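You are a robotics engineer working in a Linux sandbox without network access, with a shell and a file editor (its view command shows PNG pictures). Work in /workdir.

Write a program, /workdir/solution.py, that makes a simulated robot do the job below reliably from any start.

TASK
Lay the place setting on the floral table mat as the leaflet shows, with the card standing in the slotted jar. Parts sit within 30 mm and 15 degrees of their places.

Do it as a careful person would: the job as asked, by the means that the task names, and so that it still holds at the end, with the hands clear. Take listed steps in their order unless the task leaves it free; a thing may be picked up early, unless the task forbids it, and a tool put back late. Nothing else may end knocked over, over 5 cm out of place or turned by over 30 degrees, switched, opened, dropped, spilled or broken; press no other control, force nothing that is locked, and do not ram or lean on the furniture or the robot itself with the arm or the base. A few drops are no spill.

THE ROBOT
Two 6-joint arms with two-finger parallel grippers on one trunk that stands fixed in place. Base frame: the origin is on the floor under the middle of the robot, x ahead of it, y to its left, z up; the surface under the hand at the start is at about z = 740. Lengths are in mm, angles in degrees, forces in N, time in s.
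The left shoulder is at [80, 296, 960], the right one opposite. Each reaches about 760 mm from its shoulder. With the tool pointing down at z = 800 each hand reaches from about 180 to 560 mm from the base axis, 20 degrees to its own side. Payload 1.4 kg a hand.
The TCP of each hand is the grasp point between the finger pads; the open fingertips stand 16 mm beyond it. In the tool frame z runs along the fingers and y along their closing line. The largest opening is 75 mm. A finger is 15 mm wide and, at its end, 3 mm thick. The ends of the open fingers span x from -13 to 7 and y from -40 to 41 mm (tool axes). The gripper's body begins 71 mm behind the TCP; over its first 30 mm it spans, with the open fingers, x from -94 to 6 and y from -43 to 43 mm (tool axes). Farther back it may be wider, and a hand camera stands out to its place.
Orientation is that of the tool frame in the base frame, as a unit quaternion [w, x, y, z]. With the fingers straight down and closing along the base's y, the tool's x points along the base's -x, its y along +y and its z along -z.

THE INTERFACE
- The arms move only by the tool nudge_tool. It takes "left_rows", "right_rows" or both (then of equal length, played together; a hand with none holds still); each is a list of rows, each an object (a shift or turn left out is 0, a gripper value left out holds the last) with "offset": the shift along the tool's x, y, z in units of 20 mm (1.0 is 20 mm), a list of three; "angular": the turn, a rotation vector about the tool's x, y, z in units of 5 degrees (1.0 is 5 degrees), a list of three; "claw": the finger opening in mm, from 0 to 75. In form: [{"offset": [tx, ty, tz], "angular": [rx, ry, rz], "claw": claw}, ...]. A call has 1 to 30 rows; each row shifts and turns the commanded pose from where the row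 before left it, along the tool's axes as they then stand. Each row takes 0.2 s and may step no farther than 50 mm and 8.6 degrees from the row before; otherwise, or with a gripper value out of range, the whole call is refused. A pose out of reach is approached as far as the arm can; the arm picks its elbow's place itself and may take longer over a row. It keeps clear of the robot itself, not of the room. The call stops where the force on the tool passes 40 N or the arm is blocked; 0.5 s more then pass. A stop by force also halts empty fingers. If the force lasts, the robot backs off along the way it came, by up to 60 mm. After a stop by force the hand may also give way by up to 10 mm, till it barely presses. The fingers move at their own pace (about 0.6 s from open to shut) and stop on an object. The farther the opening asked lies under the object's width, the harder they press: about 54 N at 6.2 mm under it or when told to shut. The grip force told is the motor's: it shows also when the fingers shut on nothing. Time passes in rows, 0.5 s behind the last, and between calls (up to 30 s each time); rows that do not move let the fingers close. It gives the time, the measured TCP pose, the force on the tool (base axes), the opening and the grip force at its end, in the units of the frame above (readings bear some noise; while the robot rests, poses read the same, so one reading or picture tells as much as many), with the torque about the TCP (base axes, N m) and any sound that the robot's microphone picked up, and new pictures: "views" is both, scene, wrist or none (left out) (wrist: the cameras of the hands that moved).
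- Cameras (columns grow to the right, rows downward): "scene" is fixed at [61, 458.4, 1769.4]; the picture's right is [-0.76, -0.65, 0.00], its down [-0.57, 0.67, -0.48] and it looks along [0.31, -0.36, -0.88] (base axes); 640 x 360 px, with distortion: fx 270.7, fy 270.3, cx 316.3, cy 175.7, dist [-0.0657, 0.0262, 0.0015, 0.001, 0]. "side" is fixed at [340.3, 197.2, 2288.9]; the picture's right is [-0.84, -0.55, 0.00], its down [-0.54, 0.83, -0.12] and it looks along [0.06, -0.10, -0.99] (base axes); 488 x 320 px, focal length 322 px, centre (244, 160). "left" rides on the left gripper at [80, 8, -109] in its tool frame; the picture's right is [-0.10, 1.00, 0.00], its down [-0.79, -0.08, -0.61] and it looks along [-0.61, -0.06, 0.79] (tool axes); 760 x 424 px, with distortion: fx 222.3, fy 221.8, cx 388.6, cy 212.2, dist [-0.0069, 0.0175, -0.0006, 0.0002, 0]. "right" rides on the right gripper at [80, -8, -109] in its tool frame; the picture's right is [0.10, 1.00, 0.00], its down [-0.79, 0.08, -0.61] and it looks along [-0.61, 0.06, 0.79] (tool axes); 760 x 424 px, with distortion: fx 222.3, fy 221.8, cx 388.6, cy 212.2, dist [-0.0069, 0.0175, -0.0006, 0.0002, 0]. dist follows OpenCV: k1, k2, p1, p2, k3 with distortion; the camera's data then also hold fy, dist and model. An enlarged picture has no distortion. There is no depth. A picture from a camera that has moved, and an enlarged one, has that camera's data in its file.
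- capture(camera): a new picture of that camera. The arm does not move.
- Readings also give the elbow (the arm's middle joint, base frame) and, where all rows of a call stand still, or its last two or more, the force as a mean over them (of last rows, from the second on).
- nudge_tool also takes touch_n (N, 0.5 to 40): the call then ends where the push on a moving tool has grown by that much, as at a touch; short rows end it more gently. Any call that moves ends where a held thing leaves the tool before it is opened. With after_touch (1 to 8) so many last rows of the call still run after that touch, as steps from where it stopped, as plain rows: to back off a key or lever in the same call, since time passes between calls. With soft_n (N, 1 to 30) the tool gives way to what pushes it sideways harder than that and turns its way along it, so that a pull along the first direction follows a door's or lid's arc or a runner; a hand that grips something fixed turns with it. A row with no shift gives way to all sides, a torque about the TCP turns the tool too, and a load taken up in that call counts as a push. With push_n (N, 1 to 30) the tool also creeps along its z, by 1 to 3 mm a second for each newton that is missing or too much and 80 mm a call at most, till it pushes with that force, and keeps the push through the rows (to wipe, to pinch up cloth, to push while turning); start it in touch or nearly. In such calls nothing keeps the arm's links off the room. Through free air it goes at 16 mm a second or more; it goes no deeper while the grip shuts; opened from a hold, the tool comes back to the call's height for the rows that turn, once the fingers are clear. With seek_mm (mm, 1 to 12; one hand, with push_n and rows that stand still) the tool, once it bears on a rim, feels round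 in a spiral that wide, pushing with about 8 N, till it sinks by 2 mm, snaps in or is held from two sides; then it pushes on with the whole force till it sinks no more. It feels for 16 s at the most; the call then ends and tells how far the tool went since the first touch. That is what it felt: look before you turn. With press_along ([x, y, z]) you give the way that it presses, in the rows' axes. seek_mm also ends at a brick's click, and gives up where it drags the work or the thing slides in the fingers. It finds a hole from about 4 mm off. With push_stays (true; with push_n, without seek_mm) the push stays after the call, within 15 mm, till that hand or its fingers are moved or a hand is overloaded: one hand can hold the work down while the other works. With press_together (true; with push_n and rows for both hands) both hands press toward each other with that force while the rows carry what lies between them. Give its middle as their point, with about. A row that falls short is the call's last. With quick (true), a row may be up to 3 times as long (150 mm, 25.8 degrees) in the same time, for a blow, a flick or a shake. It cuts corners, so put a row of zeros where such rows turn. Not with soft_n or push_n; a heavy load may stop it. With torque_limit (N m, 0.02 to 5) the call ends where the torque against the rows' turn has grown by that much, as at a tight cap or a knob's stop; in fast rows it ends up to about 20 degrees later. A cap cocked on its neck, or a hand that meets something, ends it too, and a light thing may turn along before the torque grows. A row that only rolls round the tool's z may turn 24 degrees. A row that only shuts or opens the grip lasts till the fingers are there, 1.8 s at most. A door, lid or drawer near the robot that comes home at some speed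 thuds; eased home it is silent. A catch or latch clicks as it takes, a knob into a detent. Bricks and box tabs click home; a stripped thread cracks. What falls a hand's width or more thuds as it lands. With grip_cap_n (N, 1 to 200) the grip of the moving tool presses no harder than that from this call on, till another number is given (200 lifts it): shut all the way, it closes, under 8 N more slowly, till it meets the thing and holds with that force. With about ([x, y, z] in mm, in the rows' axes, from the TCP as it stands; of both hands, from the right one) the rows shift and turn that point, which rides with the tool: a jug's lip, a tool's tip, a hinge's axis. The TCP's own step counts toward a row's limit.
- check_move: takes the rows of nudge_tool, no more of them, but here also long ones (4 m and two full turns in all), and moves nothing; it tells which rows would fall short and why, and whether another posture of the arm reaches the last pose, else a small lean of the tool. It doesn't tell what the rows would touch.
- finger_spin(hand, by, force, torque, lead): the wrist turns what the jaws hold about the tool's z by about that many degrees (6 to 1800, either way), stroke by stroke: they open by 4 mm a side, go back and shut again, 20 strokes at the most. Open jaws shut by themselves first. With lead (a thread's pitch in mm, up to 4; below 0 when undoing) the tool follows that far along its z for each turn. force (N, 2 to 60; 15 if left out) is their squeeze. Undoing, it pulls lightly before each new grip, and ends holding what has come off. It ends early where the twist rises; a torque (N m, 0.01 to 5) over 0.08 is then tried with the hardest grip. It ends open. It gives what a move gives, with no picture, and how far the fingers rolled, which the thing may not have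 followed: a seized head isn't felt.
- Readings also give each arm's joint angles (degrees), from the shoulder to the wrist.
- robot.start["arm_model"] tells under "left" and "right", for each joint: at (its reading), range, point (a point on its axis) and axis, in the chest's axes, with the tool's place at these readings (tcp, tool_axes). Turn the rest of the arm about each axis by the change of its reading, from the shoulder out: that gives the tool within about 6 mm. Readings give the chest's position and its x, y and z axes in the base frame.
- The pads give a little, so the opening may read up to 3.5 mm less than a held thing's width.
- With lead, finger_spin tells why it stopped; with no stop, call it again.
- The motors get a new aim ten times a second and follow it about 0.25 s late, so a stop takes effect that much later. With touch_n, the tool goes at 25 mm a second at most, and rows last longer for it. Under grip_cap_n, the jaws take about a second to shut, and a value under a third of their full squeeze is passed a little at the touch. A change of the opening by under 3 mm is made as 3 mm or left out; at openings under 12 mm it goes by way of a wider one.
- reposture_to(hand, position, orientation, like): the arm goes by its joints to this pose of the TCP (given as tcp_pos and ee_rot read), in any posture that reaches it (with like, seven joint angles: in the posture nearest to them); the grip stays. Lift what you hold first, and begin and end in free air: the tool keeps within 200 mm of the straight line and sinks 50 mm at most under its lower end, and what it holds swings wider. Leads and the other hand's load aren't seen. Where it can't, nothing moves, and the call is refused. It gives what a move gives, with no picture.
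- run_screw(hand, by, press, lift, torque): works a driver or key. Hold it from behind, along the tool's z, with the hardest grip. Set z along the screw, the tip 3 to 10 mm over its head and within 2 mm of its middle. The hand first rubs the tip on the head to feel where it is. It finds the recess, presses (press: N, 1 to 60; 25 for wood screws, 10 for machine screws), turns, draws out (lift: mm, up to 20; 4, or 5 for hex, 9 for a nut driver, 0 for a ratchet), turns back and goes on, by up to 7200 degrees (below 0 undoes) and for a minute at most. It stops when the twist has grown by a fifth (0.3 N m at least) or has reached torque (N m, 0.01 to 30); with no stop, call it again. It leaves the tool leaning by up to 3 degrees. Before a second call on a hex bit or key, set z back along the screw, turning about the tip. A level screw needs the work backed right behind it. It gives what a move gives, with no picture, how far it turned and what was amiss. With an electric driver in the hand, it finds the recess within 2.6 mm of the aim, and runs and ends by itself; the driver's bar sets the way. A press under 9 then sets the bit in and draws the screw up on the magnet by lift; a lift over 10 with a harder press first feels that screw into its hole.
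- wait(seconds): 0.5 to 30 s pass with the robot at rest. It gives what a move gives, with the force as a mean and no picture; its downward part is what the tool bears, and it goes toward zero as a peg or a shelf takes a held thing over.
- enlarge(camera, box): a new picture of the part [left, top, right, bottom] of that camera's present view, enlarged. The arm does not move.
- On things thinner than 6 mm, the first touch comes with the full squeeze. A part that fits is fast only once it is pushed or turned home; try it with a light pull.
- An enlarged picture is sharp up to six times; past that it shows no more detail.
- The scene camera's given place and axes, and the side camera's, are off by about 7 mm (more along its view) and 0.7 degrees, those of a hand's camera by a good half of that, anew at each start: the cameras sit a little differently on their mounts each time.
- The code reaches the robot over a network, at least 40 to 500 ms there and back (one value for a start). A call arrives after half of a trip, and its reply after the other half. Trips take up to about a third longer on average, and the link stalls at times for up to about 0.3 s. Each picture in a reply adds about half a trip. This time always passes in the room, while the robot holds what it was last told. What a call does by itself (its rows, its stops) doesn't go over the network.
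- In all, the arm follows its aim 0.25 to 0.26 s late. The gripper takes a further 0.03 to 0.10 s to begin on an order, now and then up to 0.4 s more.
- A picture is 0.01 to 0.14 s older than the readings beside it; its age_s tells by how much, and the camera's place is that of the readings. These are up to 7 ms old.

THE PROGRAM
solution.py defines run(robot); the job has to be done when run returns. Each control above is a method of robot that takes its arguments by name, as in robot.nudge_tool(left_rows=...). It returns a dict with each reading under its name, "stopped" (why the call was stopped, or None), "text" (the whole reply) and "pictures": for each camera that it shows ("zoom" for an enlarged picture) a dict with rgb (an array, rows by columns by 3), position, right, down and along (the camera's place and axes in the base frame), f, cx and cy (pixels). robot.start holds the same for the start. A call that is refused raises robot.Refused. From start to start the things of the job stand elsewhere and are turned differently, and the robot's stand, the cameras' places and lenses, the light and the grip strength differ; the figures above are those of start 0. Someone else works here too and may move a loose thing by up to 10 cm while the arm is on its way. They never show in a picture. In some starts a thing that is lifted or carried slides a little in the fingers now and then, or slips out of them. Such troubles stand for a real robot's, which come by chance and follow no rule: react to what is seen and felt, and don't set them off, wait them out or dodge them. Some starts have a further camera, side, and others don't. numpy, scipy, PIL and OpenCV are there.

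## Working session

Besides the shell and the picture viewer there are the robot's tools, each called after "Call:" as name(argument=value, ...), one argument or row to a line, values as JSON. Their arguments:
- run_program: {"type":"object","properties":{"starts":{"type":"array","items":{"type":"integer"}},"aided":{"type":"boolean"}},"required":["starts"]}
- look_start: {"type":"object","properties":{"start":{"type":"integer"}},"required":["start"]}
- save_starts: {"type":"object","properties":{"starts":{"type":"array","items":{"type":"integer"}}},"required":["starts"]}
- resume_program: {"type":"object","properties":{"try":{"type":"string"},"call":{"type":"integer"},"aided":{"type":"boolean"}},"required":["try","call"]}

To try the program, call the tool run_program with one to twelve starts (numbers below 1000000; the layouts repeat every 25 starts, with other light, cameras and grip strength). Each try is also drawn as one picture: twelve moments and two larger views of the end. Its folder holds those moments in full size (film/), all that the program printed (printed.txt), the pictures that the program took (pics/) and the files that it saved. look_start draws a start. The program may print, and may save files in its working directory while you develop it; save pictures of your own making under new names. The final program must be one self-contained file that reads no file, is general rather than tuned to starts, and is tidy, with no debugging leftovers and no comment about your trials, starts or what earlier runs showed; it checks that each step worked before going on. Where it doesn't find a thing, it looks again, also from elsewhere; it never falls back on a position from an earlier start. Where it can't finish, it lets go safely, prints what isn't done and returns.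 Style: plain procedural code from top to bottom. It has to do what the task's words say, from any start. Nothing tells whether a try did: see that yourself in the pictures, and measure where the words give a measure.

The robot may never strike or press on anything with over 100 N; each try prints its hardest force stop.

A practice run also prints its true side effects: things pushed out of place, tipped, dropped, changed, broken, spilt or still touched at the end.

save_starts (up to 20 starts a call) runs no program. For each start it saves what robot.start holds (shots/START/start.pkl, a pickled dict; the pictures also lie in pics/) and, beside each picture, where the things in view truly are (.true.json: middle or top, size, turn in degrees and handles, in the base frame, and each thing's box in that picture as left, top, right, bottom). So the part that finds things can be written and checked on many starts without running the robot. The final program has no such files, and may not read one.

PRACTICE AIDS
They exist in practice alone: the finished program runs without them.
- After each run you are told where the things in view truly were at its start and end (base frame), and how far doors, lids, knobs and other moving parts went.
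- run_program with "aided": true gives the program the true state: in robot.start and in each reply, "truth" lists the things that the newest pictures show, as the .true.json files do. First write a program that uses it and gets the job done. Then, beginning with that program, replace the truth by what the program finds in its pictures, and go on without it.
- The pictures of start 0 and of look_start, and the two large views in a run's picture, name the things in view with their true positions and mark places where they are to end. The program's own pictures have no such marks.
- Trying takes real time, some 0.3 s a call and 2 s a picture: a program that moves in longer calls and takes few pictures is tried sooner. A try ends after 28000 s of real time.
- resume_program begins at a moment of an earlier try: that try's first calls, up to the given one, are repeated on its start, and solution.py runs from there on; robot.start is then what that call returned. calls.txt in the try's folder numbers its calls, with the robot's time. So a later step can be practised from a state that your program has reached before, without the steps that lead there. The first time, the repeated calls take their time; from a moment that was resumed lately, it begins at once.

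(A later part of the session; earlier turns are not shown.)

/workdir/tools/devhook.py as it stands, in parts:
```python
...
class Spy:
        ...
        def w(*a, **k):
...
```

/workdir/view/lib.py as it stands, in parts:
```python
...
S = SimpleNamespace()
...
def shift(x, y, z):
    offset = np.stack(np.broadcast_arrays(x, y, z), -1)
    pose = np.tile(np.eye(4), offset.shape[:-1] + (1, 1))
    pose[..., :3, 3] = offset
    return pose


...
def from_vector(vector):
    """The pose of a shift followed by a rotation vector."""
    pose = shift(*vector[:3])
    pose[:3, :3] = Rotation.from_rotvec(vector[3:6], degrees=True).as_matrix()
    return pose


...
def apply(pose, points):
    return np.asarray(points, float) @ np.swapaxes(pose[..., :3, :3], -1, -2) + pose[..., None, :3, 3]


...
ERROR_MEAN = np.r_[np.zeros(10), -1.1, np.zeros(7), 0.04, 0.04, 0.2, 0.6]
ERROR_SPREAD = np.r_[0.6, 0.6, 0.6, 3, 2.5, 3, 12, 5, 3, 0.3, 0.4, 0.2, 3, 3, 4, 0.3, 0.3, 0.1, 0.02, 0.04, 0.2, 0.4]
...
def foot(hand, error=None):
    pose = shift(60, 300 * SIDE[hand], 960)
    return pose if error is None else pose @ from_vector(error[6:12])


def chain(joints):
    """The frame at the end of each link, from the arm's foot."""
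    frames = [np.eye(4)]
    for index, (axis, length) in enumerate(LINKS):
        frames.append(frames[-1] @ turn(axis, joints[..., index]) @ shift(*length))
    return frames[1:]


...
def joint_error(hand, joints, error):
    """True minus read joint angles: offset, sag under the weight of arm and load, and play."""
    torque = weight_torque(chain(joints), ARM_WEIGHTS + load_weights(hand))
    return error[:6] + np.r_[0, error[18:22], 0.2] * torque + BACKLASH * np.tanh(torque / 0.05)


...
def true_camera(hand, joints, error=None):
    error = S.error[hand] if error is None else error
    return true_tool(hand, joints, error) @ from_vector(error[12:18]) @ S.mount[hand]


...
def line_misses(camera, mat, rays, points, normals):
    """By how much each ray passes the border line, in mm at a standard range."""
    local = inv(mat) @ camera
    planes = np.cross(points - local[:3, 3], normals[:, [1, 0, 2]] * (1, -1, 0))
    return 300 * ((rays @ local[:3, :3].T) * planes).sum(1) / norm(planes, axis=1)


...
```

```bash
cd /workdir; cat > /tmp/a.py <<'E'
exec(open('/workdir/tools/offline.py').read())
np.set_printoptions(precision=2)
S.load=None
for run in ('022_start72','020_start43','022_start67','022_start41','022_start71','022_start70','020_start28'):
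    R=[r for r in pickle.load(open(f'runs/{run}/viewerr.pkl','rb')) if r['hand']=='left' and r['call']!=482]
    G=pickle.load(open(f'runs/{run}/views.pkl','rb'))['gauge']
    S.error,S.mount=R[0]['error'],R[0]['mount']
    Q=np.array([r['joints'] for r in R]); P=np.array([r['true'] for r in R])
    rays=np.array([apply(inv(r['pose']),[r['seen']])[0] for r in R]); rays/=norm(rays,axis=1,keepdims=True)
    F=chain(Q); u=(F[2]-F[0])[:,:3,3]; d=norm(u,axis=1); u/=d[:,None]
    def miss(e,short=0):
        l=apply(inv(shift(*(-u*np.reshape(short,(-1,1))).T)@true_camera('left',Q,e)),P[:,None])[:,0]
        return l-rays*(l*rays).sum(1,keepdims=True)
    e0=S.error['left']; near=(d<490)[:,None]
    x=least_squares(lambda e:np.r_[(miss(e)*near).ravel()/1.5,(e-e0)/ERROR_SPREAD*2],e0).x
    m0,m1=miss(x),miss(x,1.0); g=m1-m0; short=-(m0*g).sum(1)/(g*g).sum(1); w=norm(g,axis=1)
    print(run,'c',(x[6:9]-G[:3,3]).round(),'j4',x[3].round(1),np.percentile(norm(m0,axis=1)[near[:,0]],[50,90]))
    print('   ',' '.join(f"{Q[i,2]:.0f}/{Q[i,0]:.0f}/{Q[i,1]:.0f}:{short[i]:.0f}" for i in np.argsort(-d) if w[i]>.6 and d[i]>478))
E
python3 /tmp/a.py; python3 - <<'E'
import json,glob,pickle,numpy as np
seen=set()
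for f in sorted(glob.glob('/workdir/runs/02*/views.pkl')):
    D=pickle.load(open(f,'rb')); s=f.split('start')[1][:2]
    if s in seen or D['gauge'] is None: continue
    seen.add(s)
    print(s,[(np.round(e[3:6],1).tolist(),np.round(e[6:9]-D['gauge'][:3,3]).tolist()) for e in D['error'].values()])
E
```

```text
022_start72 c [20. -0. -1.] j4 5.5 [1.08 1.97]
    31/0/59:18 31/0/59:18 32/-17/74:16 32/14/68:14 32/1/59:18 33/0/58:15 34/-27/57:11 37/7/56:9 38/4/64:9 38/-1/64:7 38/-1/65:8 39/-1/64:7 40/18/71:7 40/5/66:8 40/23/70:6 40/5/66:8 40/18/71:6 41/15/65:6 43/-54/49:2 44/5/61:4 44/5/61:3 44/5/62:4 44/5/62:4 44/5/61:4 44/6/53:3 44/5/61:3 44/5/62:4 45/5/62:4 45/4/52:4 45/-3/63:2 45/-3/63:2 45/4/52:4 46/4/52:4 47/-3/63:2 47/5/60:2 47/2/60:5 47/-20/55:3 47/-9/65:4 50/1/61:1 51/-28/60:1 51/-3/61:2 54/1/46:-0 55/3/52:1 55/-15/54:1 58/3/50:2 58/3/50:2
020_start43 c [16.  3.  1.] j4 2.3 [0.85 1.73]
    37/3/54:3 41/1/66:3 45/-38/61:1 46/14/56:1 49/1/59:1 50/1/59:1 50/1/61:-1 54/-2/55:2 55/4/53:0
022_start67 c [-25.   3.   4.] j4 -5.8 [1.31 2.96]
    34/-29/69:10 37/-2/68:5 45/-17/59:4 47/27/51:1 47/10/61:1 50/-11/55:3 51/-41/60:1 51/7/56:1 51/2/61:1 53/9/61:1 53/7/55:2 54/-42/45:2 55/-2/65:3 56/8/58:0 56/-2/64:3 57/16/58:-1 58/-19/60:2
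022_start41 c [-24.  -2.   3.] j4 -6.3 [1.13 2.11]
    34/-7/61:9 36/0/67:6 36/3/66:10 43/8/63:4 51/13/61:1 53/8/67:2 54/8/62:2 55/14/64:1 55/14/65:1 55/-36/55:1
022_start71 c [-5.  1. -0.] j4 -1.0 [0.86 2.4 ]
    48/-3/64:2 54/11/61:-0 55/-81/52:-0
022_start70 c [-1. -1. -0.] j4 -1.1 [1.16 2.4 ]
    29/-66/65:2 32/-43/54:0 35/-68/70:2 50/-40/52:2 54/30/60:-1 58/23/55:-0
020_start28 c [ 3.  3. -1.] j4 0.6 [0.98 1.95]
    34/-0/56:-0 34/-23/70:1 36/-33/74:-0 43/-6/56:0 47/-21/51:0 49/12/61:3 49/-59/53:-1 50/1/58:0 51/-11/55:-1 51/0/58:1 55/6/54:-0 56/3/59:0
27 [([0.7, 0.5, 0.9], [4.0, 0.0, -1.0]), ([1.7, 1.0, -0.6], [7.0, 2.0, -0.0])]
28 [([1.0, -0.4, -1.4], [1.0, 1.0, -1.0]), ([1.1, -1.8, -1.6], [7.0, 1.0, -2.0])]
29 [([-3.3, -1.0, 1.0], [-14.0, -1.0, 1.0]), ([-3.3, -0.8, 0.9], [-15.0, -2.0, 0.0])]
39 [([-0.6, -0.0, -0.9], [-5.0, 1.0, -1.0]), ([2.3, -0.3, -2.0], [8.0, 3.0, -2.0])]
40 [([-2.4, -1.9, -0.2], [-15.0, -2.0, 0.0]), ([-2.0, -3.3, -2.2], [-6.0, -2.0, -0.0])]
41 [([-6.7, 0.6, 0.8], [-25.0, -2.0, 2.0]), ([0.6, 0.7, 3.0], [-0.0, -1.0, -1.0])]
43 [([2.5, 2.1, -0.8], [13.0, 3.0, 1.0]), ([-4.5, 2.6, 1.0], [-20.0, 4.0, 1.0])]
44 [([0.2, -1.3, -0.5], [1.0, -1.0, -1.0]), ([-5.7, 0.9, 2.3], [-26.0, 1.0, 0.0])]
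22 [([5.8, -0.5, 3.5], [18.0, -0.0, -2.0]), ([3.0, -0.4, -2.4], [11.0, 2.0, -2.0])]
51 [([0.9, 1.3, -0.1], [4.0, 1.0, 0.0]), ([-2.1, -1.7, -2.2], [-9.0, 1.0, -1.0])]
67 [([-5.7, 0.7, -0.5], [-24.0, 2.0, 2.0]), ([0.2, -0.2, -0.1], [3.0, -2.0, 0.0])]
70 [([-1.0, -0.2, 0.5], [-2.0, -2.0, -1.0]), ([1.3, -1.2, 1.4], [7.0, -4.0, 0.0])]
71 [([-1.2, 1.3, 1.4], [-3.0, 0.0, -1.0]), ([0.5, -1.2, 0.2], [2.0, -3.0, 3.0])]
72 [([5.3, -0.7, 3.3], [17.0, 3.0, -1.0]), ([3.6, -0.4, -3.4], [12.0, 3.0, -3.0])]
73 [([2.5, -0.6, -2.4], [9.0, 3.0, -2.0]), ([0.1, -2.2, 2.4], [2.0, -3.0, -0.0])]
```

```bash
cd /workdir; cat > /tmp/a.py <<'E'
exec(open('/workdir/tools/offline.py').read())
np.set_printoptions(precision=2)
S.load=None
def jac(Q):
    T=chain(Q)[-1]; J=[]
    for i in range(6):
        T2=chain(Q+np.eye(6)[i]*1e-3)[-1]
        J.append(np.c_[(T2-T)[:,:3,3]/1000,Rotation.from_matrix(T2[:,:3,:3]@np.swapaxes(T[:,:3,:3],1,2)).as_rotvec()]/np.radians(1e-3))
    return np.stack(J,-1)
def cam(Q,J,e,mode,lam):
    if mode=='shift': return true_camera('left',Q,e)
    w=np.r_[e[6:9]/1000,0,0,0]
    dq=np.degrees(np.swapaxes(J,1,2)@np.linalg.solve(J@np.swapaxes(J,1,2)+lam**2*np.eye(6),np.tile(w[:,None],(len(J),1,1))))[...,0]
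    e2=e.copy(); e2[6:9]=0
    return foot('left',e2)@chain(Q+dq+joint_error('left',Q,e))[-1]@from_vector(e[12:18])@S.mount['left']
for s,run in ((72,'022_start72'),(67,'022_start67'),(41,'022_start41'),(43,'020_start43')):
    R=[r for r in pickle.load(open(f'runs/{run}/viewerr.pkl','rb')) if r['hand']=='left' and r['call']!=482]
    G=pickle.load(open(f'runs/{run}/views.pkl','rb'))['gauge']
    S.error,S.mount=R[0]['error'],R[0]['mount']
    Q=np.array([r['joints'] for r in R]); P=apply(inv(G),np.array([r['true'] for r in R])); J=jac(Q)
    rays=np.array([apply(inv(r['pose']),[r['seen']])[0] for r in R]); rays/=norm(rays,axis=1,keepdims=True)
    if s!=41:
        _,_,_,_,T,out=pickle.load(open(f'runs/023_start{s}/cal.pkl','rb')); Qm=np.array([o[0] for o in out]); Jm=jac(Qm)
    def miss(e,*m):
        l=apply(inv(cam(Q,J,e,*m)),P[:,None])[:,0]
        return l-rays*(l*rays).sum(1,keepdims=True)
    def mm(e,*m):
        return np.concatenate([line_misses(c,T,*o[1]) for c,o in zip(cam(Qm,Jm,e,*m),out)]) if s!=41 else np.zeros(1)
    e0=S.error['left'].copy(); e0[6:9]-=G[:3,3]
    print(run)
    for m in (('shift',0),('dls',0.0),('dls',0.005),('dls',0.01),('dls',0.02),('dls',0.03),('dls',0.05)):
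        r=least_squares(lambda e:np.r_[miss(e,*m).ravel()/1.5,mm(e,*m)*.3,(e-ERROR_MEAN)/ERROR_SPREAD],e0,x_scale=ERROR_SPREAD,loss='soft_l1',max_nfev=12); x=r.x
        print('  ',m,round(r.cost),np.percentile(norm(miss(x,*m),axis=1),[50,90,100]),np.percentile(abs(mm(x,*m)),[50,90]),x[:12])
E
python3 /tmp/a.py
```

```text
022_start72
   ('shift', 0) 396 [ 1.61  4.8  15.57] [0.6  1.73] [-0.5   0.45 -0.6   5.9  -0.78  3.49 21.45 -0.5  -2.31  0.23 -0.83 -0.04]
   ('dls', 0.0) 312 [1.57 2.79 7.05] [0.51 1.48] [-0.37  2.43 -1.05  5.6  -0.89  3.48 18.7  -1.74 -1.51  0.08 -1.66 -0.04]
   ('dls', 0.005) 270 [1.46 2.56 6.7 ] [0.49 1.39] [-0.39  2.12 -0.8   5.58 -0.87  3.48 19.82 -1.51 -1.85  0.09 -1.53 -0.04]
   ('dls', 0.01) 192 [1.32 2.29 6.16] [0.45 1.25] [-0.42  1.49 -0.28  5.54 -0.81  3.47 22.1  -1.09 -2.55  0.12 -1.28 -0.04]
   ('dls', 0.02) 165 [1.25 2.46 6.5 ] [0.47 1.2 ] [-0.44  0.73  0.2   5.51 -0.74  3.49 24.75 -0.95 -3.5   0.19 -1.01 -0.04]
   ('dls', 0.03) 194 [1.29 2.59 7.55] [0.49 1.37] [-0.44  1.    0.11  5.5  -0.72  3.49 24.61 -0.7  -3.77  0.13 -1.15 -0.04]
   ('dls', 0.05) 260 [1.62 3.46 8.28] [0.64 1.73] [-0.44  1.64 -0.06  5.46 -0.66  3.5  24.53  0.04 -4.45  0.02 -1.45 -0.04]
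022_start67
   ('shift', 0) 243 [1.22 3.52 8.51] [0.54 1.49] [ -0.29   0.5   -0.59  -5.5    0.42  -0.73 -26.53   3.78   3.28   0.07  -1.42  -0.03]
   ('dls', 0.0) 185 [1.37 2.36 6.34] [0.47 1.24] [ -0.18   0.43   0.18  -5.97   0.47  -0.73 -22.36   2.33   7.61   0.12  -0.97  -0.02]
   ('dls', 0.005) 178 [1.34 2.41 6.35] [0.46 1.17] [ -0.19   0.46   0.14  -5.95   0.46  -0.73 -22.67   2.47   7.09   0.09  -1.03  -0.02]
   ('dls', 0.01) 163 [1.25 2.55 6.4 ] [0.41 1.07] [ -0.2    0.54   0.03  -5.88   0.45  -0.73 -23.54   2.87   5.56   0.02  -1.19  -0.02]
   ('dls', 0.02) 180 [1.13 2.83 6.56] [0.38 1.14] [ -0.25   0.52  -0.4   -5.52   0.41  -0.73 -25.94   3.82   1.3   -0.09  -1.59  -0.03]
   ('dls', 0.03) 288 [ 1.35  3.51 10.61] [0.54 1.6 ] [ -0.32   0.12  -0.74  -5.18   0.37  -0.72 -26.75   3.76   1.42   0.05  -1.56  -0.03]
   ('dls', 0.05) 480 [ 1.58  6.14 15.89] [0.95 2.36] [ -0.4   -0.67  -0.54  -5.37   0.32  -0.7  -25.04   3.71   7.67   0.19  -0.93  -0.04]
022_start41
   ('shift', 0) 30 [1.11 2.68 7.91] [0. 0.] [  0.17   0.74  -0.87  -5.3    0.43   1.1  -27.24  -0.18   2.55  -0.09  -1.29   0.02]
   ('dls', 0.0) 17 [0.99 2.14 3.45] [0. 0.] [  0.19   0.13   0.22  -6.06   0.48   0.95 -22.61  -0.46   5.35  -0.01  -0.64   0.02]
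   ('dls', 0.005) 17 [1.   2.12 3.44] [0. 0.] [  0.2    0.16   0.18  -6.04   0.48   0.96 -22.91  -0.46   4.93  -0.02  -0.71   0.02]
   ('dls', 0.01) 17 [1.01 1.97 3.4 ] [0. 0.] [  0.21   0.25   0.06  -5.97   0.48   0.99 -23.79  -0.44   3.8   -0.05  -0.87   0.02]
   ('dls', 0.02) 21 [1.02 2.5  4.49] [0. 0.] [  0.23   0.55  -0.42  -5.64   0.48   1.09 -26.3   -0.39   1.95  -0.12  -1.27   0.02]
   ('dls', 0.03) 36 [1.16 2.61 9.51] [0. 0.] [  0.23   0.51  -0.72  -5.38   0.42   1.12 -27.65  -0.79   2.6   -0.1   -1.46   0.02]
   ('dls', 0.05) 67 [ 1.33  5.57 15.93] [0. 0.] [  0.21   0.01  -0.97  -5.09   0.34   1.14 -28.21  -0.8    7.02  -0.14  -1.25   0.02]
020_start43
   ('shift', 0) 100 [1.53 2.48 2.93] [0.34 0.9 ] [ 0.38  0.65 -0.02  2.84  2.11 -1.05 12.22  5.04 -2.8  -0.26 -1.45  0.04]
   ('dls', 0.0) 121 [1.6  2.94 5.22] [0.38 1.05] [ 0.5   1.7  -0.44  2.81  2.05 -1.    8.42  4.3  -3.01 -0.18 -2.05  0.04]
   ('dls', 0.005) 111 [1.47 2.74 4.45] [0.36 1.01] [ 0.47  1.45 -0.27  2.81  2.06 -1.01  9.56  4.47 -3.31 -0.2  -1.94  0.04]
   ('dls', 0.01) 98 [1.35 2.4  3.  ] [0.33 0.93] [ 0.41  0.89  0.08  2.81  2.09 -1.01 11.94  4.72 -3.96 -0.25 -1.72  0.04]
   ('dls', 0.02) 111 [1.35 2.5  3.53] [0.35 1.04] [ 0.43  0.78  0.1   2.82  2.1  -0.98 11.96  4.63 -4.47 -0.25 -1.77  0.04]
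   ('dls', 0.03) 122 [1.46 2.54 4.63] [0.38 1.12] [ 0.45  0.95  0.02  2.82  2.12 -0.97 11.27  4.67 -4.65 -0.22 -1.9   0.04]
   ('dls', 0.05) 143 [1.92 2.85 6.74] [0.43 1.28] [ 0.5   1.23 -0.18  2.87  2.15 -0.95 10.03  4.63 -4.96 -0.14 -2.1   0.04]
```

```bash
cd /workdir; ls; wc -l src/*.py; cat build.sh; cat src/00* 2>/dev/null; cat src/10_base.py
```

```text
build.sh
pics
runs
shots
solution.py
src
start0
tools
view
  201 src/10_base.py
  137 src/20_room.py
  184 src/30_motion.py
  216 src/40_camera.py
   69 src/45_look.py
  224 src/50_see.py
  107 src/55_find.py
  197 src/60_plan.py
  128 src/70_handle.py
  100 src/80_clear.py
   23 src/85_start.py
   72 src/90_task.py
 1658 total
#!/bin/bash
# build.sh [dev main]: join the sources into solution.py, optionally with the development harness
cd /workdir
cat src/*.py > solution.py
if [ -n "$1" ]; then
python3 - >> solution.py <<'PY'
import glob, json, os
c = {}
for f in sorted(glob.glob('runs/*/calib.json'), key=os.path.getmtime): c.update(json.load(open(f)))
print("CACHE =", c)
PY
cat tools/devhook.py "$@" >> solution.py; fi
python3 -c "import ast;ast.parse(open('solution.py').read())"
"""Lay the place setting on the floral mat in the order and at the places that the leaflet shows.

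Lengths are in mm and angles in degrees. Poses are 4 x 4 matrices in the base frame, alone or stacked.
A thing's frame has its origin at the middle of its underside, with z up and x along its heading.
"""
from types import SimpleNamespace

import cv2
import numpy as np
from numpy.linalg import inv, norm
from scipy.ndimage import map_coordinates
from scipy.optimize import least_squares, minimize
from scipy.spatial.transform import Rotation

HANDS = ("left", "right")
TABLE = 740.0
MAT_TOP = TABLE + 5
MAT_HALF = np.array([175.0, 230.0])
MAT_LINE = np.array([166.6, 221.0])

# The leaflet's steps: place of each part on the mat (away from the diner, to the left, up).
PLACES = {
    "big plate": (-20, 0, 0),
    "small plate": (-20, 0, 4),
    "bowl": (-20, 0, 8),
    "spoon": (-50, -180, 0),
    "fork": (-48, 180, 0),
    "glass": (120, -170, 0),
    "jar": (120, 170, 0),
    "card": (120, 170, 30),
}
PLATES = ("big plate", "small plate")
CUTLERY = ("spoon", "fork")
MASS = {"big plate": 0.62, "small plate": 0.35, "bowl": 0.25, "fork": 0.03, "spoon": 0.03, "glass": 0.2, "jar": 0.08,
        "card": 0.0}

S = SimpleNamespace()


class Unfinished(Exception):
    """A step could not be done."""


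# ---------------------------------------------------------------- poses

def turn(axis, degrees):
    angle = np.radians(np.asarray(degrees, float))
    pose = np.zeros(angle.shape + (4, 4))
    i, j = (axis + 1) % 3, (axis + 2) % 3
    pose[..., axis, axis] = pose[..., 3, 3] = 1
    pose[..., i, i] = pose[..., j, j] = np.cos(angle)
    pose[..., j, i], pose[..., i, j] = np.sin(angle), -np.sin(angle)
    return pose


def shift(x, y, z):
    offset = np.stack(np.broadcast_arrays(x, y, z), -1)
    pose = np.tile(np.eye(4), offset.shape[:-1] + (1, 1))
    pose[..., :3, 3] = offset
    return pose


def standing(x, y, z, yaw=0.0):
    return shift(x, y, z) @ turn(2, yaw)


def from_vector(vector):
    """The pose of a shift followed by a rotation vector."""
    pose = shift(*vector[:3])
    pose[:3, :3] = Rotation.from_rotvec(vector[3:6], degrees=True).as_matrix()
    return pose


def to_vector(pose):
    return np.r_[pose[:3, 3], Rotation.from_matrix(pose[:3, :3]).as_rotvec(degrees=True)]


def apply(pose, points):
    return np.asarray(points, float) @ np.swapaxes(pose[..., :3, :3], -1, -2) + pose[..., None, :3, 3]


def yaw_of(pose):
    return np.degrees(np.arctan2(pose[1, 0], pose[0, 0]))


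def wrap(angle, period=360):
    return (angle + period / 2) % period - period / 2


def apart(a, b):
    """The level distance between two poses."""
    return norm(a[..., :2, 3] - b[..., :2, 3], axis=-1)


def grid(*axes):
    return np.stack(np.meshgrid(*axes, indexing="ij"), -1).reshape(-1, len(axes)).astype(float)


def ring(radius, z=0.0, count=36):
    angle = np.linspace(0, 2 * np.pi, count, endpoint=False)
    return np.c_[radius * np.cos(angle), radius * np.sin(angle), np.full(count, z)]


def between(a, b, step):
    """Poses on the straight way from a to b, at most step mm and step / 5 degrees apart."""
    rotation = to_vector(inv(a) @ b)[3:]
    count = int(np.ceil(max(norm(b[:3, 3] - a[:3, 3]) / step, 5 * norm(rotation) / step, 1)))
    return np.array([shift(*(t * (b - a)[:3, 3])) @ a @ from_vector(np.r_[0, 0, 0, t * rotation])
                     for t in np.linspace(0, 1, count + 1)[1:]])


# ---------------------------------------------------------------- arm model

SIDE = {"left": 1, "right": -1}
LINKS = ((2, (20, 0, 0)), (1, (0, 0, 264)), (1, (-60, 0, 245)), (1, (0, 0, 74)), (0, (0, 0, 0)), (2, (44, 0, 166.3)))
JOINT_LOW = np.array([-125, -45, 27, -85, -85, -115])
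JOINT_HIGH = np.array([125, 112, 152, 85, 85, 115])
ARM_WEIGHTS = ((1, 1.2, (0, 0, -132)), (2, 1.0, (30, 0, -122)), (3, 0.8, (0, 0, -18)), (5, 0.8, (-35, 0, -100)))
SERVO_GIVE = np.degrees(1 / np.array([80, 80, 80, 10, 10, 10]))
SERVO_FRICTION = np.array([0.12, 0.38, 0.15, 0.25, 0.2, 0.18])

# What the motors do not tell: joint offsets, pose of the arm's foot, pose of the camera on the hand, sag.
ERROR_MEAN = np.r_[np.zeros(10), -1.1, np.zeros(7), 0.04, 0.04, 0.2, 0.6]
ERROR_SPREAD = np.r_[0.6, 0.6, 0.6, 3, 2.5, 3, 12, 5, 3, 0.3, 0.4, 0.2, 3, 3, 4, 0.3, 0.3, 0.1, 0.02, 0.04, 0.2, 0.4]
BACKLASH = np.array([0, 0.01, 0.01, 0.15, 0.08, 0.08])


def foot(hand, error=None):
    pose = shift(60, 300 * SIDE[hand], 960)
    return pose if error is None else pose @ from_vector(error[6:12])


def chain(joints):
    """The frame at the end of each link, from the arm's foot."""
    frames = [np.eye(4)]
    for index, (axis, length) in enumerate(LINKS):
        frames.append(frames[-1] @ turn(axis, joints[..., index]) @ shift(*length))
    return frames[1:]


def solve_joints(tool):
    """Joint angles for a tool pose given from the arm's foot. Out of reach the elbow comes out straight."""
    wrist = tool[..., :3, 3] - 44 * tool[..., :3, 0] - 166.3 * tool[..., :3, 2]
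    swing = np.degrees(np.arctan2(wrist[..., 1], wrist[..., 0]))
    local = turn(2, -swing) @ tool
    pitch = np.arctan2(local[..., 0, 2], local[..., 2, 2]) % (2 * np.pi)
    out = np.hypot(wrist[..., 0], wrist[..., 1]) - 20 - 74 * np.sin(pitch)
    up = wrist[..., 2] - 74 * np.cos(pitch)
    upper, fore = 264, np.hypot(60, 245)
    bend = np.arccos(np.clip((out ** 2 + up ** 2 - upper ** 2 - fore ** 2) / (2 * upper * fore), -1, 1))
    shoulder = np.arctan2(out, up) - np.arctan2(fore * np.sin(bend), upper + fore * np.cos(bend))
    elbow = bend + np.arctan2(60, 245)
    lean = -np.arcsin(np.clip(local[..., 1, 2], -1, 1))
    roll = np.arctan2(local[..., 1, 0], local[..., 1, 1])
    return np.degrees(np.stack([np.radians(swing), shoulder, elbow, pitch - shoulder - elbow, lean, roll], -1))


def weight_torque(frames, weights):
    """The torque on each joint from weights, each given as the link that bears it, its mass and its centre."""
    torque = np.zeros(frames[-1].shape[:-2] + (6,))
    for link, mass, centre in weights:
        for index in range(1, link + 1):
            lever = (frames[link] @ np.r_[centre, 1])[..., :3] - frames[index - 1][..., :3, 3]
            axis = frames[index][..., :3, LINKS[index][0]]
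            torque[..., index] += 9.81e-3 * mass * (axis[..., 1] * lever[..., 0] - axis[..., 0] * lever[..., 1])
    return torque


def load_weights(hand):
    if S.load is None or S.load.hand != hand:
        return ()
    return ((5, MASS[S.load.name], S.load.pose[:3, 3]),)


def joint_error(hand, joints, error):
    """True minus read joint angles: offset, sag under the weight of arm and load, and play."""
    torque = weight_torque(chain(joints), ARM_WEIGHTS + load_weights(hand))
    return error[:6] + np.r_[0, error[18:22], 0.2] * torque + BACKLASH * np.tanh(torque / 0.05)


def true_tool(hand, joints, error=None):
    """Where the tool really is at these read joint angles."""
    error = S.error[hand] if error is None else error
    return foot(hand, error) @ chain(joints + joint_error(hand, joints, error))[-1]


def true_camera(hand, joints, error=None):
    error = S.error[hand] if error is None else error
    return true_tool(hand, joints, error) @ from_vector(error[12:18]) @ S.mount[hand]


def joints_for(hand, tool):
    """The read joint angles at which the tool really has this pose."""
    joints = solve_joints(inv(foot(hand, S.error[hand])) @ tool)
    return joints - joint_error(hand, joints, S.error[hand])


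def joint_margin(joints):
    return np.minimum(joints - JOINT_LOW, JOINT_HIGH - joints).min(-1)
```

```bash
cd /workdir; cat src/20_room.py src/30_motion.py
```

```text
# ---------------------------------------------------------------- shapes and clearance

PLATFORM_FRONT = 165.0
# Round things: a profile of (radius, height) and its half thickness.
PROFILES = {
    "big plate": (((0, 2), (88, 2), (133, 18)), 2),
    "small plate": (((0, 2), (68, 2), (103, 18)), 2),
    "big riser": (((0, 15), (52, 15)), 15),
    "small riser": (((0, 15), (42, 15)), 15),
    "bowl": (((0, 3), (26, 3), (47, 24), (58, 46), (64, 65)), 2.5),
    "glass": (((0, 2), (29, 2), (29, 50), (29, 98)), 2),
    "jar": (((0, 20), (0, 22)), 23),
}
# Other things: boxes from their low to their high corner.
BOXES = {
    "fork": (((-97, -6.5, 0), (30, 6.5, 13)), ((30, -13, 0), (98, 13, 10))),
    "spoon": (((-96, -6.5, 0), (32, 6.5, 13)), ((32, -20, 0), (97, 20, 12))),
    "card": (((-1, -40, 0), (1, 40, 55)),),
    "block": (((-20, -50, 0), (20, 50, 20)),),
    "rest": (((-50, -85, 0), (50, 85, 8)), ((-50, -85, 0), (50, -60, 18)), ((-50, 60, 0), (50, 85, 18))),
    "mat": (((-175, -230, -5), (175, 230, 0)),),
    "table": (((-220, -625, -40), (480, 625, 0)),),
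    "trunk": (((-110, -436, 798), (PLATFORM_FRONT, 436, 862)), ((-110, -100, 0), (110, 100, 800))),
    "walls": (((-900, 640, -900), (900, 999, 900)), ((495, -999, -900), (999, 999, 900))),
    "unseen": (((-400, -700, 0), (500, 700, 110)), ((205, -320, 0), (500, 320, 280))),
    "leaflet": (((0, -210, 0), (300, 210, 265)),),
}
SUPPORTS = ("table", "mat")
# What a part may stand on or in, and how far above that thing's underside.
STANDS = {"big plate": {"big riser": 30}, "small plate": {"small riser": 30, "big plate": 4}, "bowl": {"small plate": 4},
          "card": {"block": 7, "jar": 30}}
LEAFLET_LEAN = 27.0
FAR = 40.0


def bounds(name):
    """The low and the high corner of a thing, in its own frame."""
    if name in PROFILES:
        (radius, height), thickness = PROFILES[name][0][-1], PROFILES[name][1]
        return np.array([-radius - thickness, -radius - thickness, 0]), np.array([radius, radius, height]) + thickness
    return np.min(BOXES[name], axis=(0, 1)), np.max(BOXES[name], axis=(0, 1))


def distance_to(name, local):
    """Distance to a thing from points in its own frame; negative inside it and under a rim."""
    if name in PROFILES:
        profile, thickness = PROFILES[name]
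        radius, height = np.hypot(local[..., 0], local[..., 1]), local[..., 2]
        nearest = np.inf
        for (r0, z0), (r1, z1) in zip(profile, profile[1:] + ((profile[-1][0], thickness - 0.1),)):
            t = np.clip(((radius - r0) * (r1 - r0) + (height - z0) * (z1 - z0)) / ((r1 - r0) ** 2 + (z1 - z0) ** 2), 0, 1)
            nearest = np.minimum(nearest, np.hypot(radius - r0 - t * (r1 - r0), height - z0 - t * (z1 - z0)))
        under = (radius < profile[-1][0]) & (height > 0) & (height < np.interp(radius, *zip(*profile)))
        return np.where(under, -nearest, nearest) - thickness
    beyond = [np.maximum(np.array(low) - local, local - np.array(high)) for low, high in BOXES[name]]
    if name == "leaflet":
        beyond[0][..., 0] = -local @ turn(1, LEAFLET_LEAN)[:3, 0]
    return np.min([norm(np.maximum(b, 0), axis=-1) + np.minimum(b.max(-1), 0) for b in beyond], axis=0)


def surface_points(name):
    """Points that outline a thing, in its own frame."""
    if name == "jar":
        return np.vstack([ring(15, 0, 8), ring(23, 21, 12), ring(15, 43, 8)])
    if name in PROFILES:
        profile, thickness = PROFILES[name]
        return np.vstack([ring(r + thickness, max(z - thickness, 0), 8 + int(r / 4)) for r, z in profile[1:]])
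    return np.vstack([grid(*[np.linspace(a, b, 2 + int((b - a) / 25)) for a, b in zip(low, high)])
                      for low, high in BOXES[name]])


def finger_points(opening, side):
    outline = np.array([(7, 16), (-4, 16), (7, 6), (-12, 6), (7, -5), (-21, -5), (7, -17), (-29, -17), (7, -30),
                        (-40, -30), (7, -43), (-25, -43), (-58, -43), (7, -57), (-25, -57), (-60, -57), (-94, -52)])
    inner = np.full(len(outline), opening / 2)
    return np.vstack([np.c_[outline[:, 0], side * y, outline[:, 1]] for y in (inner, inner + 3 + 0.3 * (16 - outline[:, 1]))])


def fingertips(opening):
    points = np.vstack([finger_points(opening, side) for side in (-1, 1)])
    return points[points[:, 2] == points[:, 2].max()]


def hand_balls(opening):
    """The hand as balls (x, y, z, radius) in the tool frame; away from the fingertips they include a margin."""
    fingers = np.vstack([finger_points(opening, side) for side in (-1, 1)])
    rail = grid((-91, -60, -28, 3), (-42, -14, 14, 42), (-68, -84))
    rest = [(-44, 0, -110, 34), (-44, 0, -140, 34), (-44, 0, -170, 36), (-82, 0, -98, 16),
            (10, 0, -124, 14), (35, 0, -124, 14), (60, 0, -124, 14), (86, 0, -116, 18)]
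    return np.vstack([np.c_[fingers, np.clip(-fingers[:, 2] / 30, 0, 2)], np.c_[rail, np.full(len(rail), 5)], rest])


def arm_balls(hand, joints, opening):
    """Centres and radii of balls round the hand, what it holds, the wrist and the forearm."""
    error = S.error[hand]
    frames = [foot(hand, error) @ frame for frame in chain(joints + joint_error(hand, joints, error))]
    balls = hand_balls(opening)
    if S.load and S.load.hand == hand:
        points = apply(S.load.pose, surface_points(S.load.name))
        balls = np.vstack([balls, np.c_[points, np.zeros(len(points))]])
    elbow, wrist = frames[1][..., None, :3, 3], frames[2][..., None, :3, 3]
    forearm = elbow + np.array([0, 0.3, 0.55, 0.8, 1])[:, None] * (wrist - elbow)
    centres = [apply(frames[5], balls[:, :3]), apply(frames[3], [(-58, 0, 0), (35, 0, -35)]), forearm]
    return np.concatenate(centres, -2), np.r_[balls[:, 3], 50, 34, 55, 50, 45, 45, 48]


def room_distance(points, names, radii=0.0):
    """Distance from balls to the named things, up to FAR."""
    radii = np.broadcast_to(radii, points.shape[:-1])
    nearest = np.full(points.shape[:-1], FAR)
    for name in names:
        low, high = bounds(name)
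        local = (points - S.things[name][:3, 3]) @ S.things[name][:3, :3]
        near = (np.abs(local - (low + high) / 2) - (high - low) / 2).max(-1) < FAR + radii
        nearest[near] = np.minimum(nearest[near], distance_to(name, local[near]) - radii[near])
    return nearest


def all_but(*names):
    return [name for name in S.things if name not in names]


def ground(point):
    """The height of the mat or the table under a point."""
    return MAT_TOP if (np.abs(apply(inv(S.things["mat"]), [point])[0, :2]) < MAT_HALF).all() else TABLE


def clearance(hand, joints, opening, names):
    """How far the arm stays from the named things and from the other arm."""
    centres, radii = arm_balls(hand, joints, opening)
    other = HANDS[hand == "left"]
    others, sizes = arm_balls(other, parked(other), 0)
    big, large = radii > 20, sizes > 20
    gaps = norm(centres[..., big, None, :] - others[large], axis=-1) - radii[big, None] - sizes[large]
    return np.minimum(room_distance(centres, names, radii).min(-1), gaps.min((-1, -2), initial=np.inf) - 40)


# ---------------------------------------------------------------- moving

def parked(hand):
    return np.array([25.0 * SIDE[hand], -12, 108, 72, 0, 0])


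def read_joints(hand):
    """The joint angles that belong to the last read tool pose."""
    w, x, y, z = S.reading[hand + "_ee_rot"]
    tool = shift(*S.reading[hand + "_tcp_pos"])
    tool[:3, :3] = Rotation.from_quat([x, y, z, w]).as_matrix()
    return solve_joints(inv(foot(hand)) @ tool)


def tool_now(hand):
    return true_tool(hand, read_joints(hand))


def opening_now(hand):
    return max(S.reading[hand + "_opening"], 0.0)


def sag(hand, joints):
    """By how much the load pulls the joints from their command."""
    return SERVO_GIVE * weight_torque(chain(joints), load_weights(hand))


def regain(hand):
    """After a stop, make the command known again by ordering the pose that holds the hand where it is."""
    for each in HANDS:
        S.aim[each] = S.command[each] = read_joints(each)
    command = S.aim[hand] - sag(hand, S.aim[hand])
    pose = foot(hand) @ chain(command)[-1]
    try:
        S.reading = S.robot.reposture_to(hand=hand, position=pose[:3, 3].tolist(), like=list(S.reading[hand + "_joint angles"]),
                                         orientation=np.roll(Rotation.from_matrix(pose[:3, :3]).as_quat(), 1).tolist())
        S.command[hand] = command
    except S.robot.Refused:
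        pass


def send(hand, rows, **options):
    """Play rows on one hand. False if the arm was stopped."""
    for first in range(0, len(rows), 30):
        S.reading = S.robot.nudge_tool(**{hand + "_rows": rows[first:first + 30]}, **options)
        if S.reading["stopped"]:
            regain(hand)
            return False
    return True


def follow(hand, joints, opening=None, trim=0.0, **options):
    """Go through these joint angles. The command makes up for the load and for friction, and ends with the trim."""
    joints = np.vstack([S.aim[hand], joints])
    slack = [S.slack[hand]]
    for step in np.diff(joints, axis=0):
        slack.append(np.clip(slack[-1] + 2 * step, -SERVO_FRICTION, SERVO_FRICTION))
    commands = joints - sag(hand, joints) + slack
    blend = np.minimum(np.arange(len(joints)) / min(len(joints) - 1, 3), 1)[:, None]
    commands += (1 - blend) * (S.command[hand] - commands[0]) + blend * trim
    corners = chain(commands)[-1]
    poses = np.concatenate([corners[:1]] + [between(a, b, 42) for a, b in zip(corners, corners[1:])])
    steps = [to_vector(step) for step in inv(poses[:-1]) @ poses[1:]]
    rows = [{"offset": (step[:3] / 20).tolist(), "angular": (step[3:] / 5).tolist()} for step in steps]
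    if opening is not None:
        rows[0]["claw"] = float(opening)
    S.aim[hand], S.command[hand], S.slack[hand], S.trim[hand] = joints[-1], commands[-1], slack[-1], trim
    return send(hand, rows, **options)


def stay(hand, rows, trim=0.0):
    return follow(hand, np.tile(S.aim[hand], (rows, 1)), trim=trim)


def aim_miss(hand):
    """Where the aim lies from the tool: shift and turn in the tool's axes."""
    return to_vector(inv(tool_now(hand)) @ true_tool(hand, S.aim[hand]))


def settle(hand, tolerance=1.5, tries=4):
    """Take up what the soft joints leave between the aim and the tool."""
    for _ in range(tries):
        miss = aim_miss(hand)
        if norm(miss[:3]) < tolerance and norm(miss[3:]) < 0.8:
            break
        behind = S.aim[hand] - read_joints(hand)
        S.slack[hand] = np.clip(S.slack[hand] + behind, -SERVO_FRICTION, SERVO_FRICTION)
        if not stay(hand, 2, np.clip(S.trim[hand] + 0.7 * behind, -4, 4)):
            return False
    return True


def glide(hand, tool, step=10, **options):
    """Move the tool straight to a true pose."""
    return follow(hand, joints_for(hand, between(true_tool(hand, S.aim[hand]), tool, step)), **options)


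def set_fingers(hand, opening, **options):
    send(hand, [{"claw": float(opening)}], **options)
    return opening_now(hand)


def joint_line(a, b):
    return np.linspace(a, b, 2 + int(np.abs(b - a).max() / 1.5))


def paced(path):
    """Joint angles along a path in steps that fit one row; slower, and gentle at the ends, with a load."""
    poses = chain(path)[-1]
    steps = np.array([to_vector(step) for step in inv(poses[:-1]) @ poses[1:]])
    rows = np.r_[0, np.cumsum(np.maximum(norm(steps[:, :3], axis=1) / 38, norm(steps[:, 3:], axis=1) / 7.6))]
    share = np.linspace(0, 1, int(rows[-1] * (2.2 if S.load else 1)) + 2)[1:]
    share = (1 - np.cos(np.pi * share)) / 2 if S.load else share
    return np.stack([np.interp(share * rows[-1], rows, joint) for joint in path.T], -1)


def raised(hand, joints, height):
    """Joint angles with the tool higher up and, where that is out of reach, nearer."""
    tool = true_tool(hand, joints)
    inward = foot(hand)[:2, 3] - tool[:2, 3]
    for back in (0, 30, 70):
        higher = joints_for(hand, shift(*(back * inward / norm(inward)), height) @ tool)
        if joint_margin(higher) > 0:
            return higher
    return np.clip(higher, JOINT_LOW, JOINT_HIGH)


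def routes(hand, start, goal):
    """Ways between two postures, each as a list of paths: first those that keep a load level, lower before higher."""
    if S.load:
        first, last = true_tool(hand, np.array([start, goal])) @ S.load.pose
        for up, down, out in ((0, 0, 0), (25, 25, 0), (0, 0, 50), (25, 25, 50), (60, 0, 0), (0, 60, 0), (60, 60, 0),
                              (60, 60, 50), (110, 110, 0)):
            a, b = shift(0, 0, up) @ first, shift(0, 0, down) @ last
            across = np.concatenate([a[None], between(a, b, 12)])
            across[:, 0, 3] += out * np.sin(np.linspace(0, np.pi, len(across)))
            pieces = [np.concatenate([first[None], between(first, a, 12)]), across, np.concatenate([b[None], between(b, last, 12)])]
            paths = [joints_for(hand, piece @ inv(S.load.pose)) for piece in pieces if norm(piece[0] - piece[-1]) > 0]
            if paths and joint_margin(np.vstack(paths)).min() > -1:
                yield paths
    yield [joint_line(start, goal)]
    middle = np.array([(start[0] + goal[0]) / 2, 5, 90, 65, 0, 0])
    heights = ((0, 25), (25, 0), (25, 25), (0, 60), (60, 0), (60, 60), (0, 120), (120, 0), (120, 120))
    for up, down, via in [(*pair, []) for pair in heights] + [(height, height, [middle]) for height in (0, 50, 120) if not S.load]:
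        corners = [start, raised(hand, start, up), *via, raised(hand, goal, down), goal]
        yield [joint_line(a, b) for a, b in zip(corners, corners[1:])]


def find_way(hand, start, goal, opening):
    """The first clear way between two postures, in steps of one row, or None."""
    ends = clearance(hand, np.array([start, goal]), opening, S.things)
    for paths in routes(hand, start, goal):
        checked = np.vstack(paths)
        places = chain(checked)[-1][:, :3, 3]
        needed = np.min([end - 1 + 0.15 * norm(places - places[index], axis=1) for end, index in zip(ends, (0, -1))], axis=0)
        if (clearance(hand, checked, opening, S.things) >= np.minimum(needed, 14 if S.load else 18)).all():
            return np.vstack([paced(path) for path in paths])
    return None


def travel(hand, goal, opening=None):
    """Take the hand to these joint angles and let it come to rest, with the other hand out of the way."""
    other = HANDS[hand == "left"]
    if S.working == other:
        park(other)
    S.working = hand
    way = find_way(hand, S.aim[hand], goal, max(opening_now(hand), opening or 0))
    if way is None or not follow(hand, np.vstack([way, [goal] * 4]), opening):
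        return False
    if norm(aim_miss(hand)[:3]) > 15:
        regain(hand)
        return follow(hand, paced(joint_line(S.aim[hand], goal))) and norm(aim_miss(hand)[:3]) < 15
    return True


def park(hand):
    S.working = None
    for _ in range(3):
        if np.abs(S.aim[hand] - parked(hand)).max() < 1 or travel(hand, parked(hand)):
            break
        follow(hand, paced(joint_line(S.aim[hand], raised(hand, S.aim[hand], 40))))
    S.working = None
```

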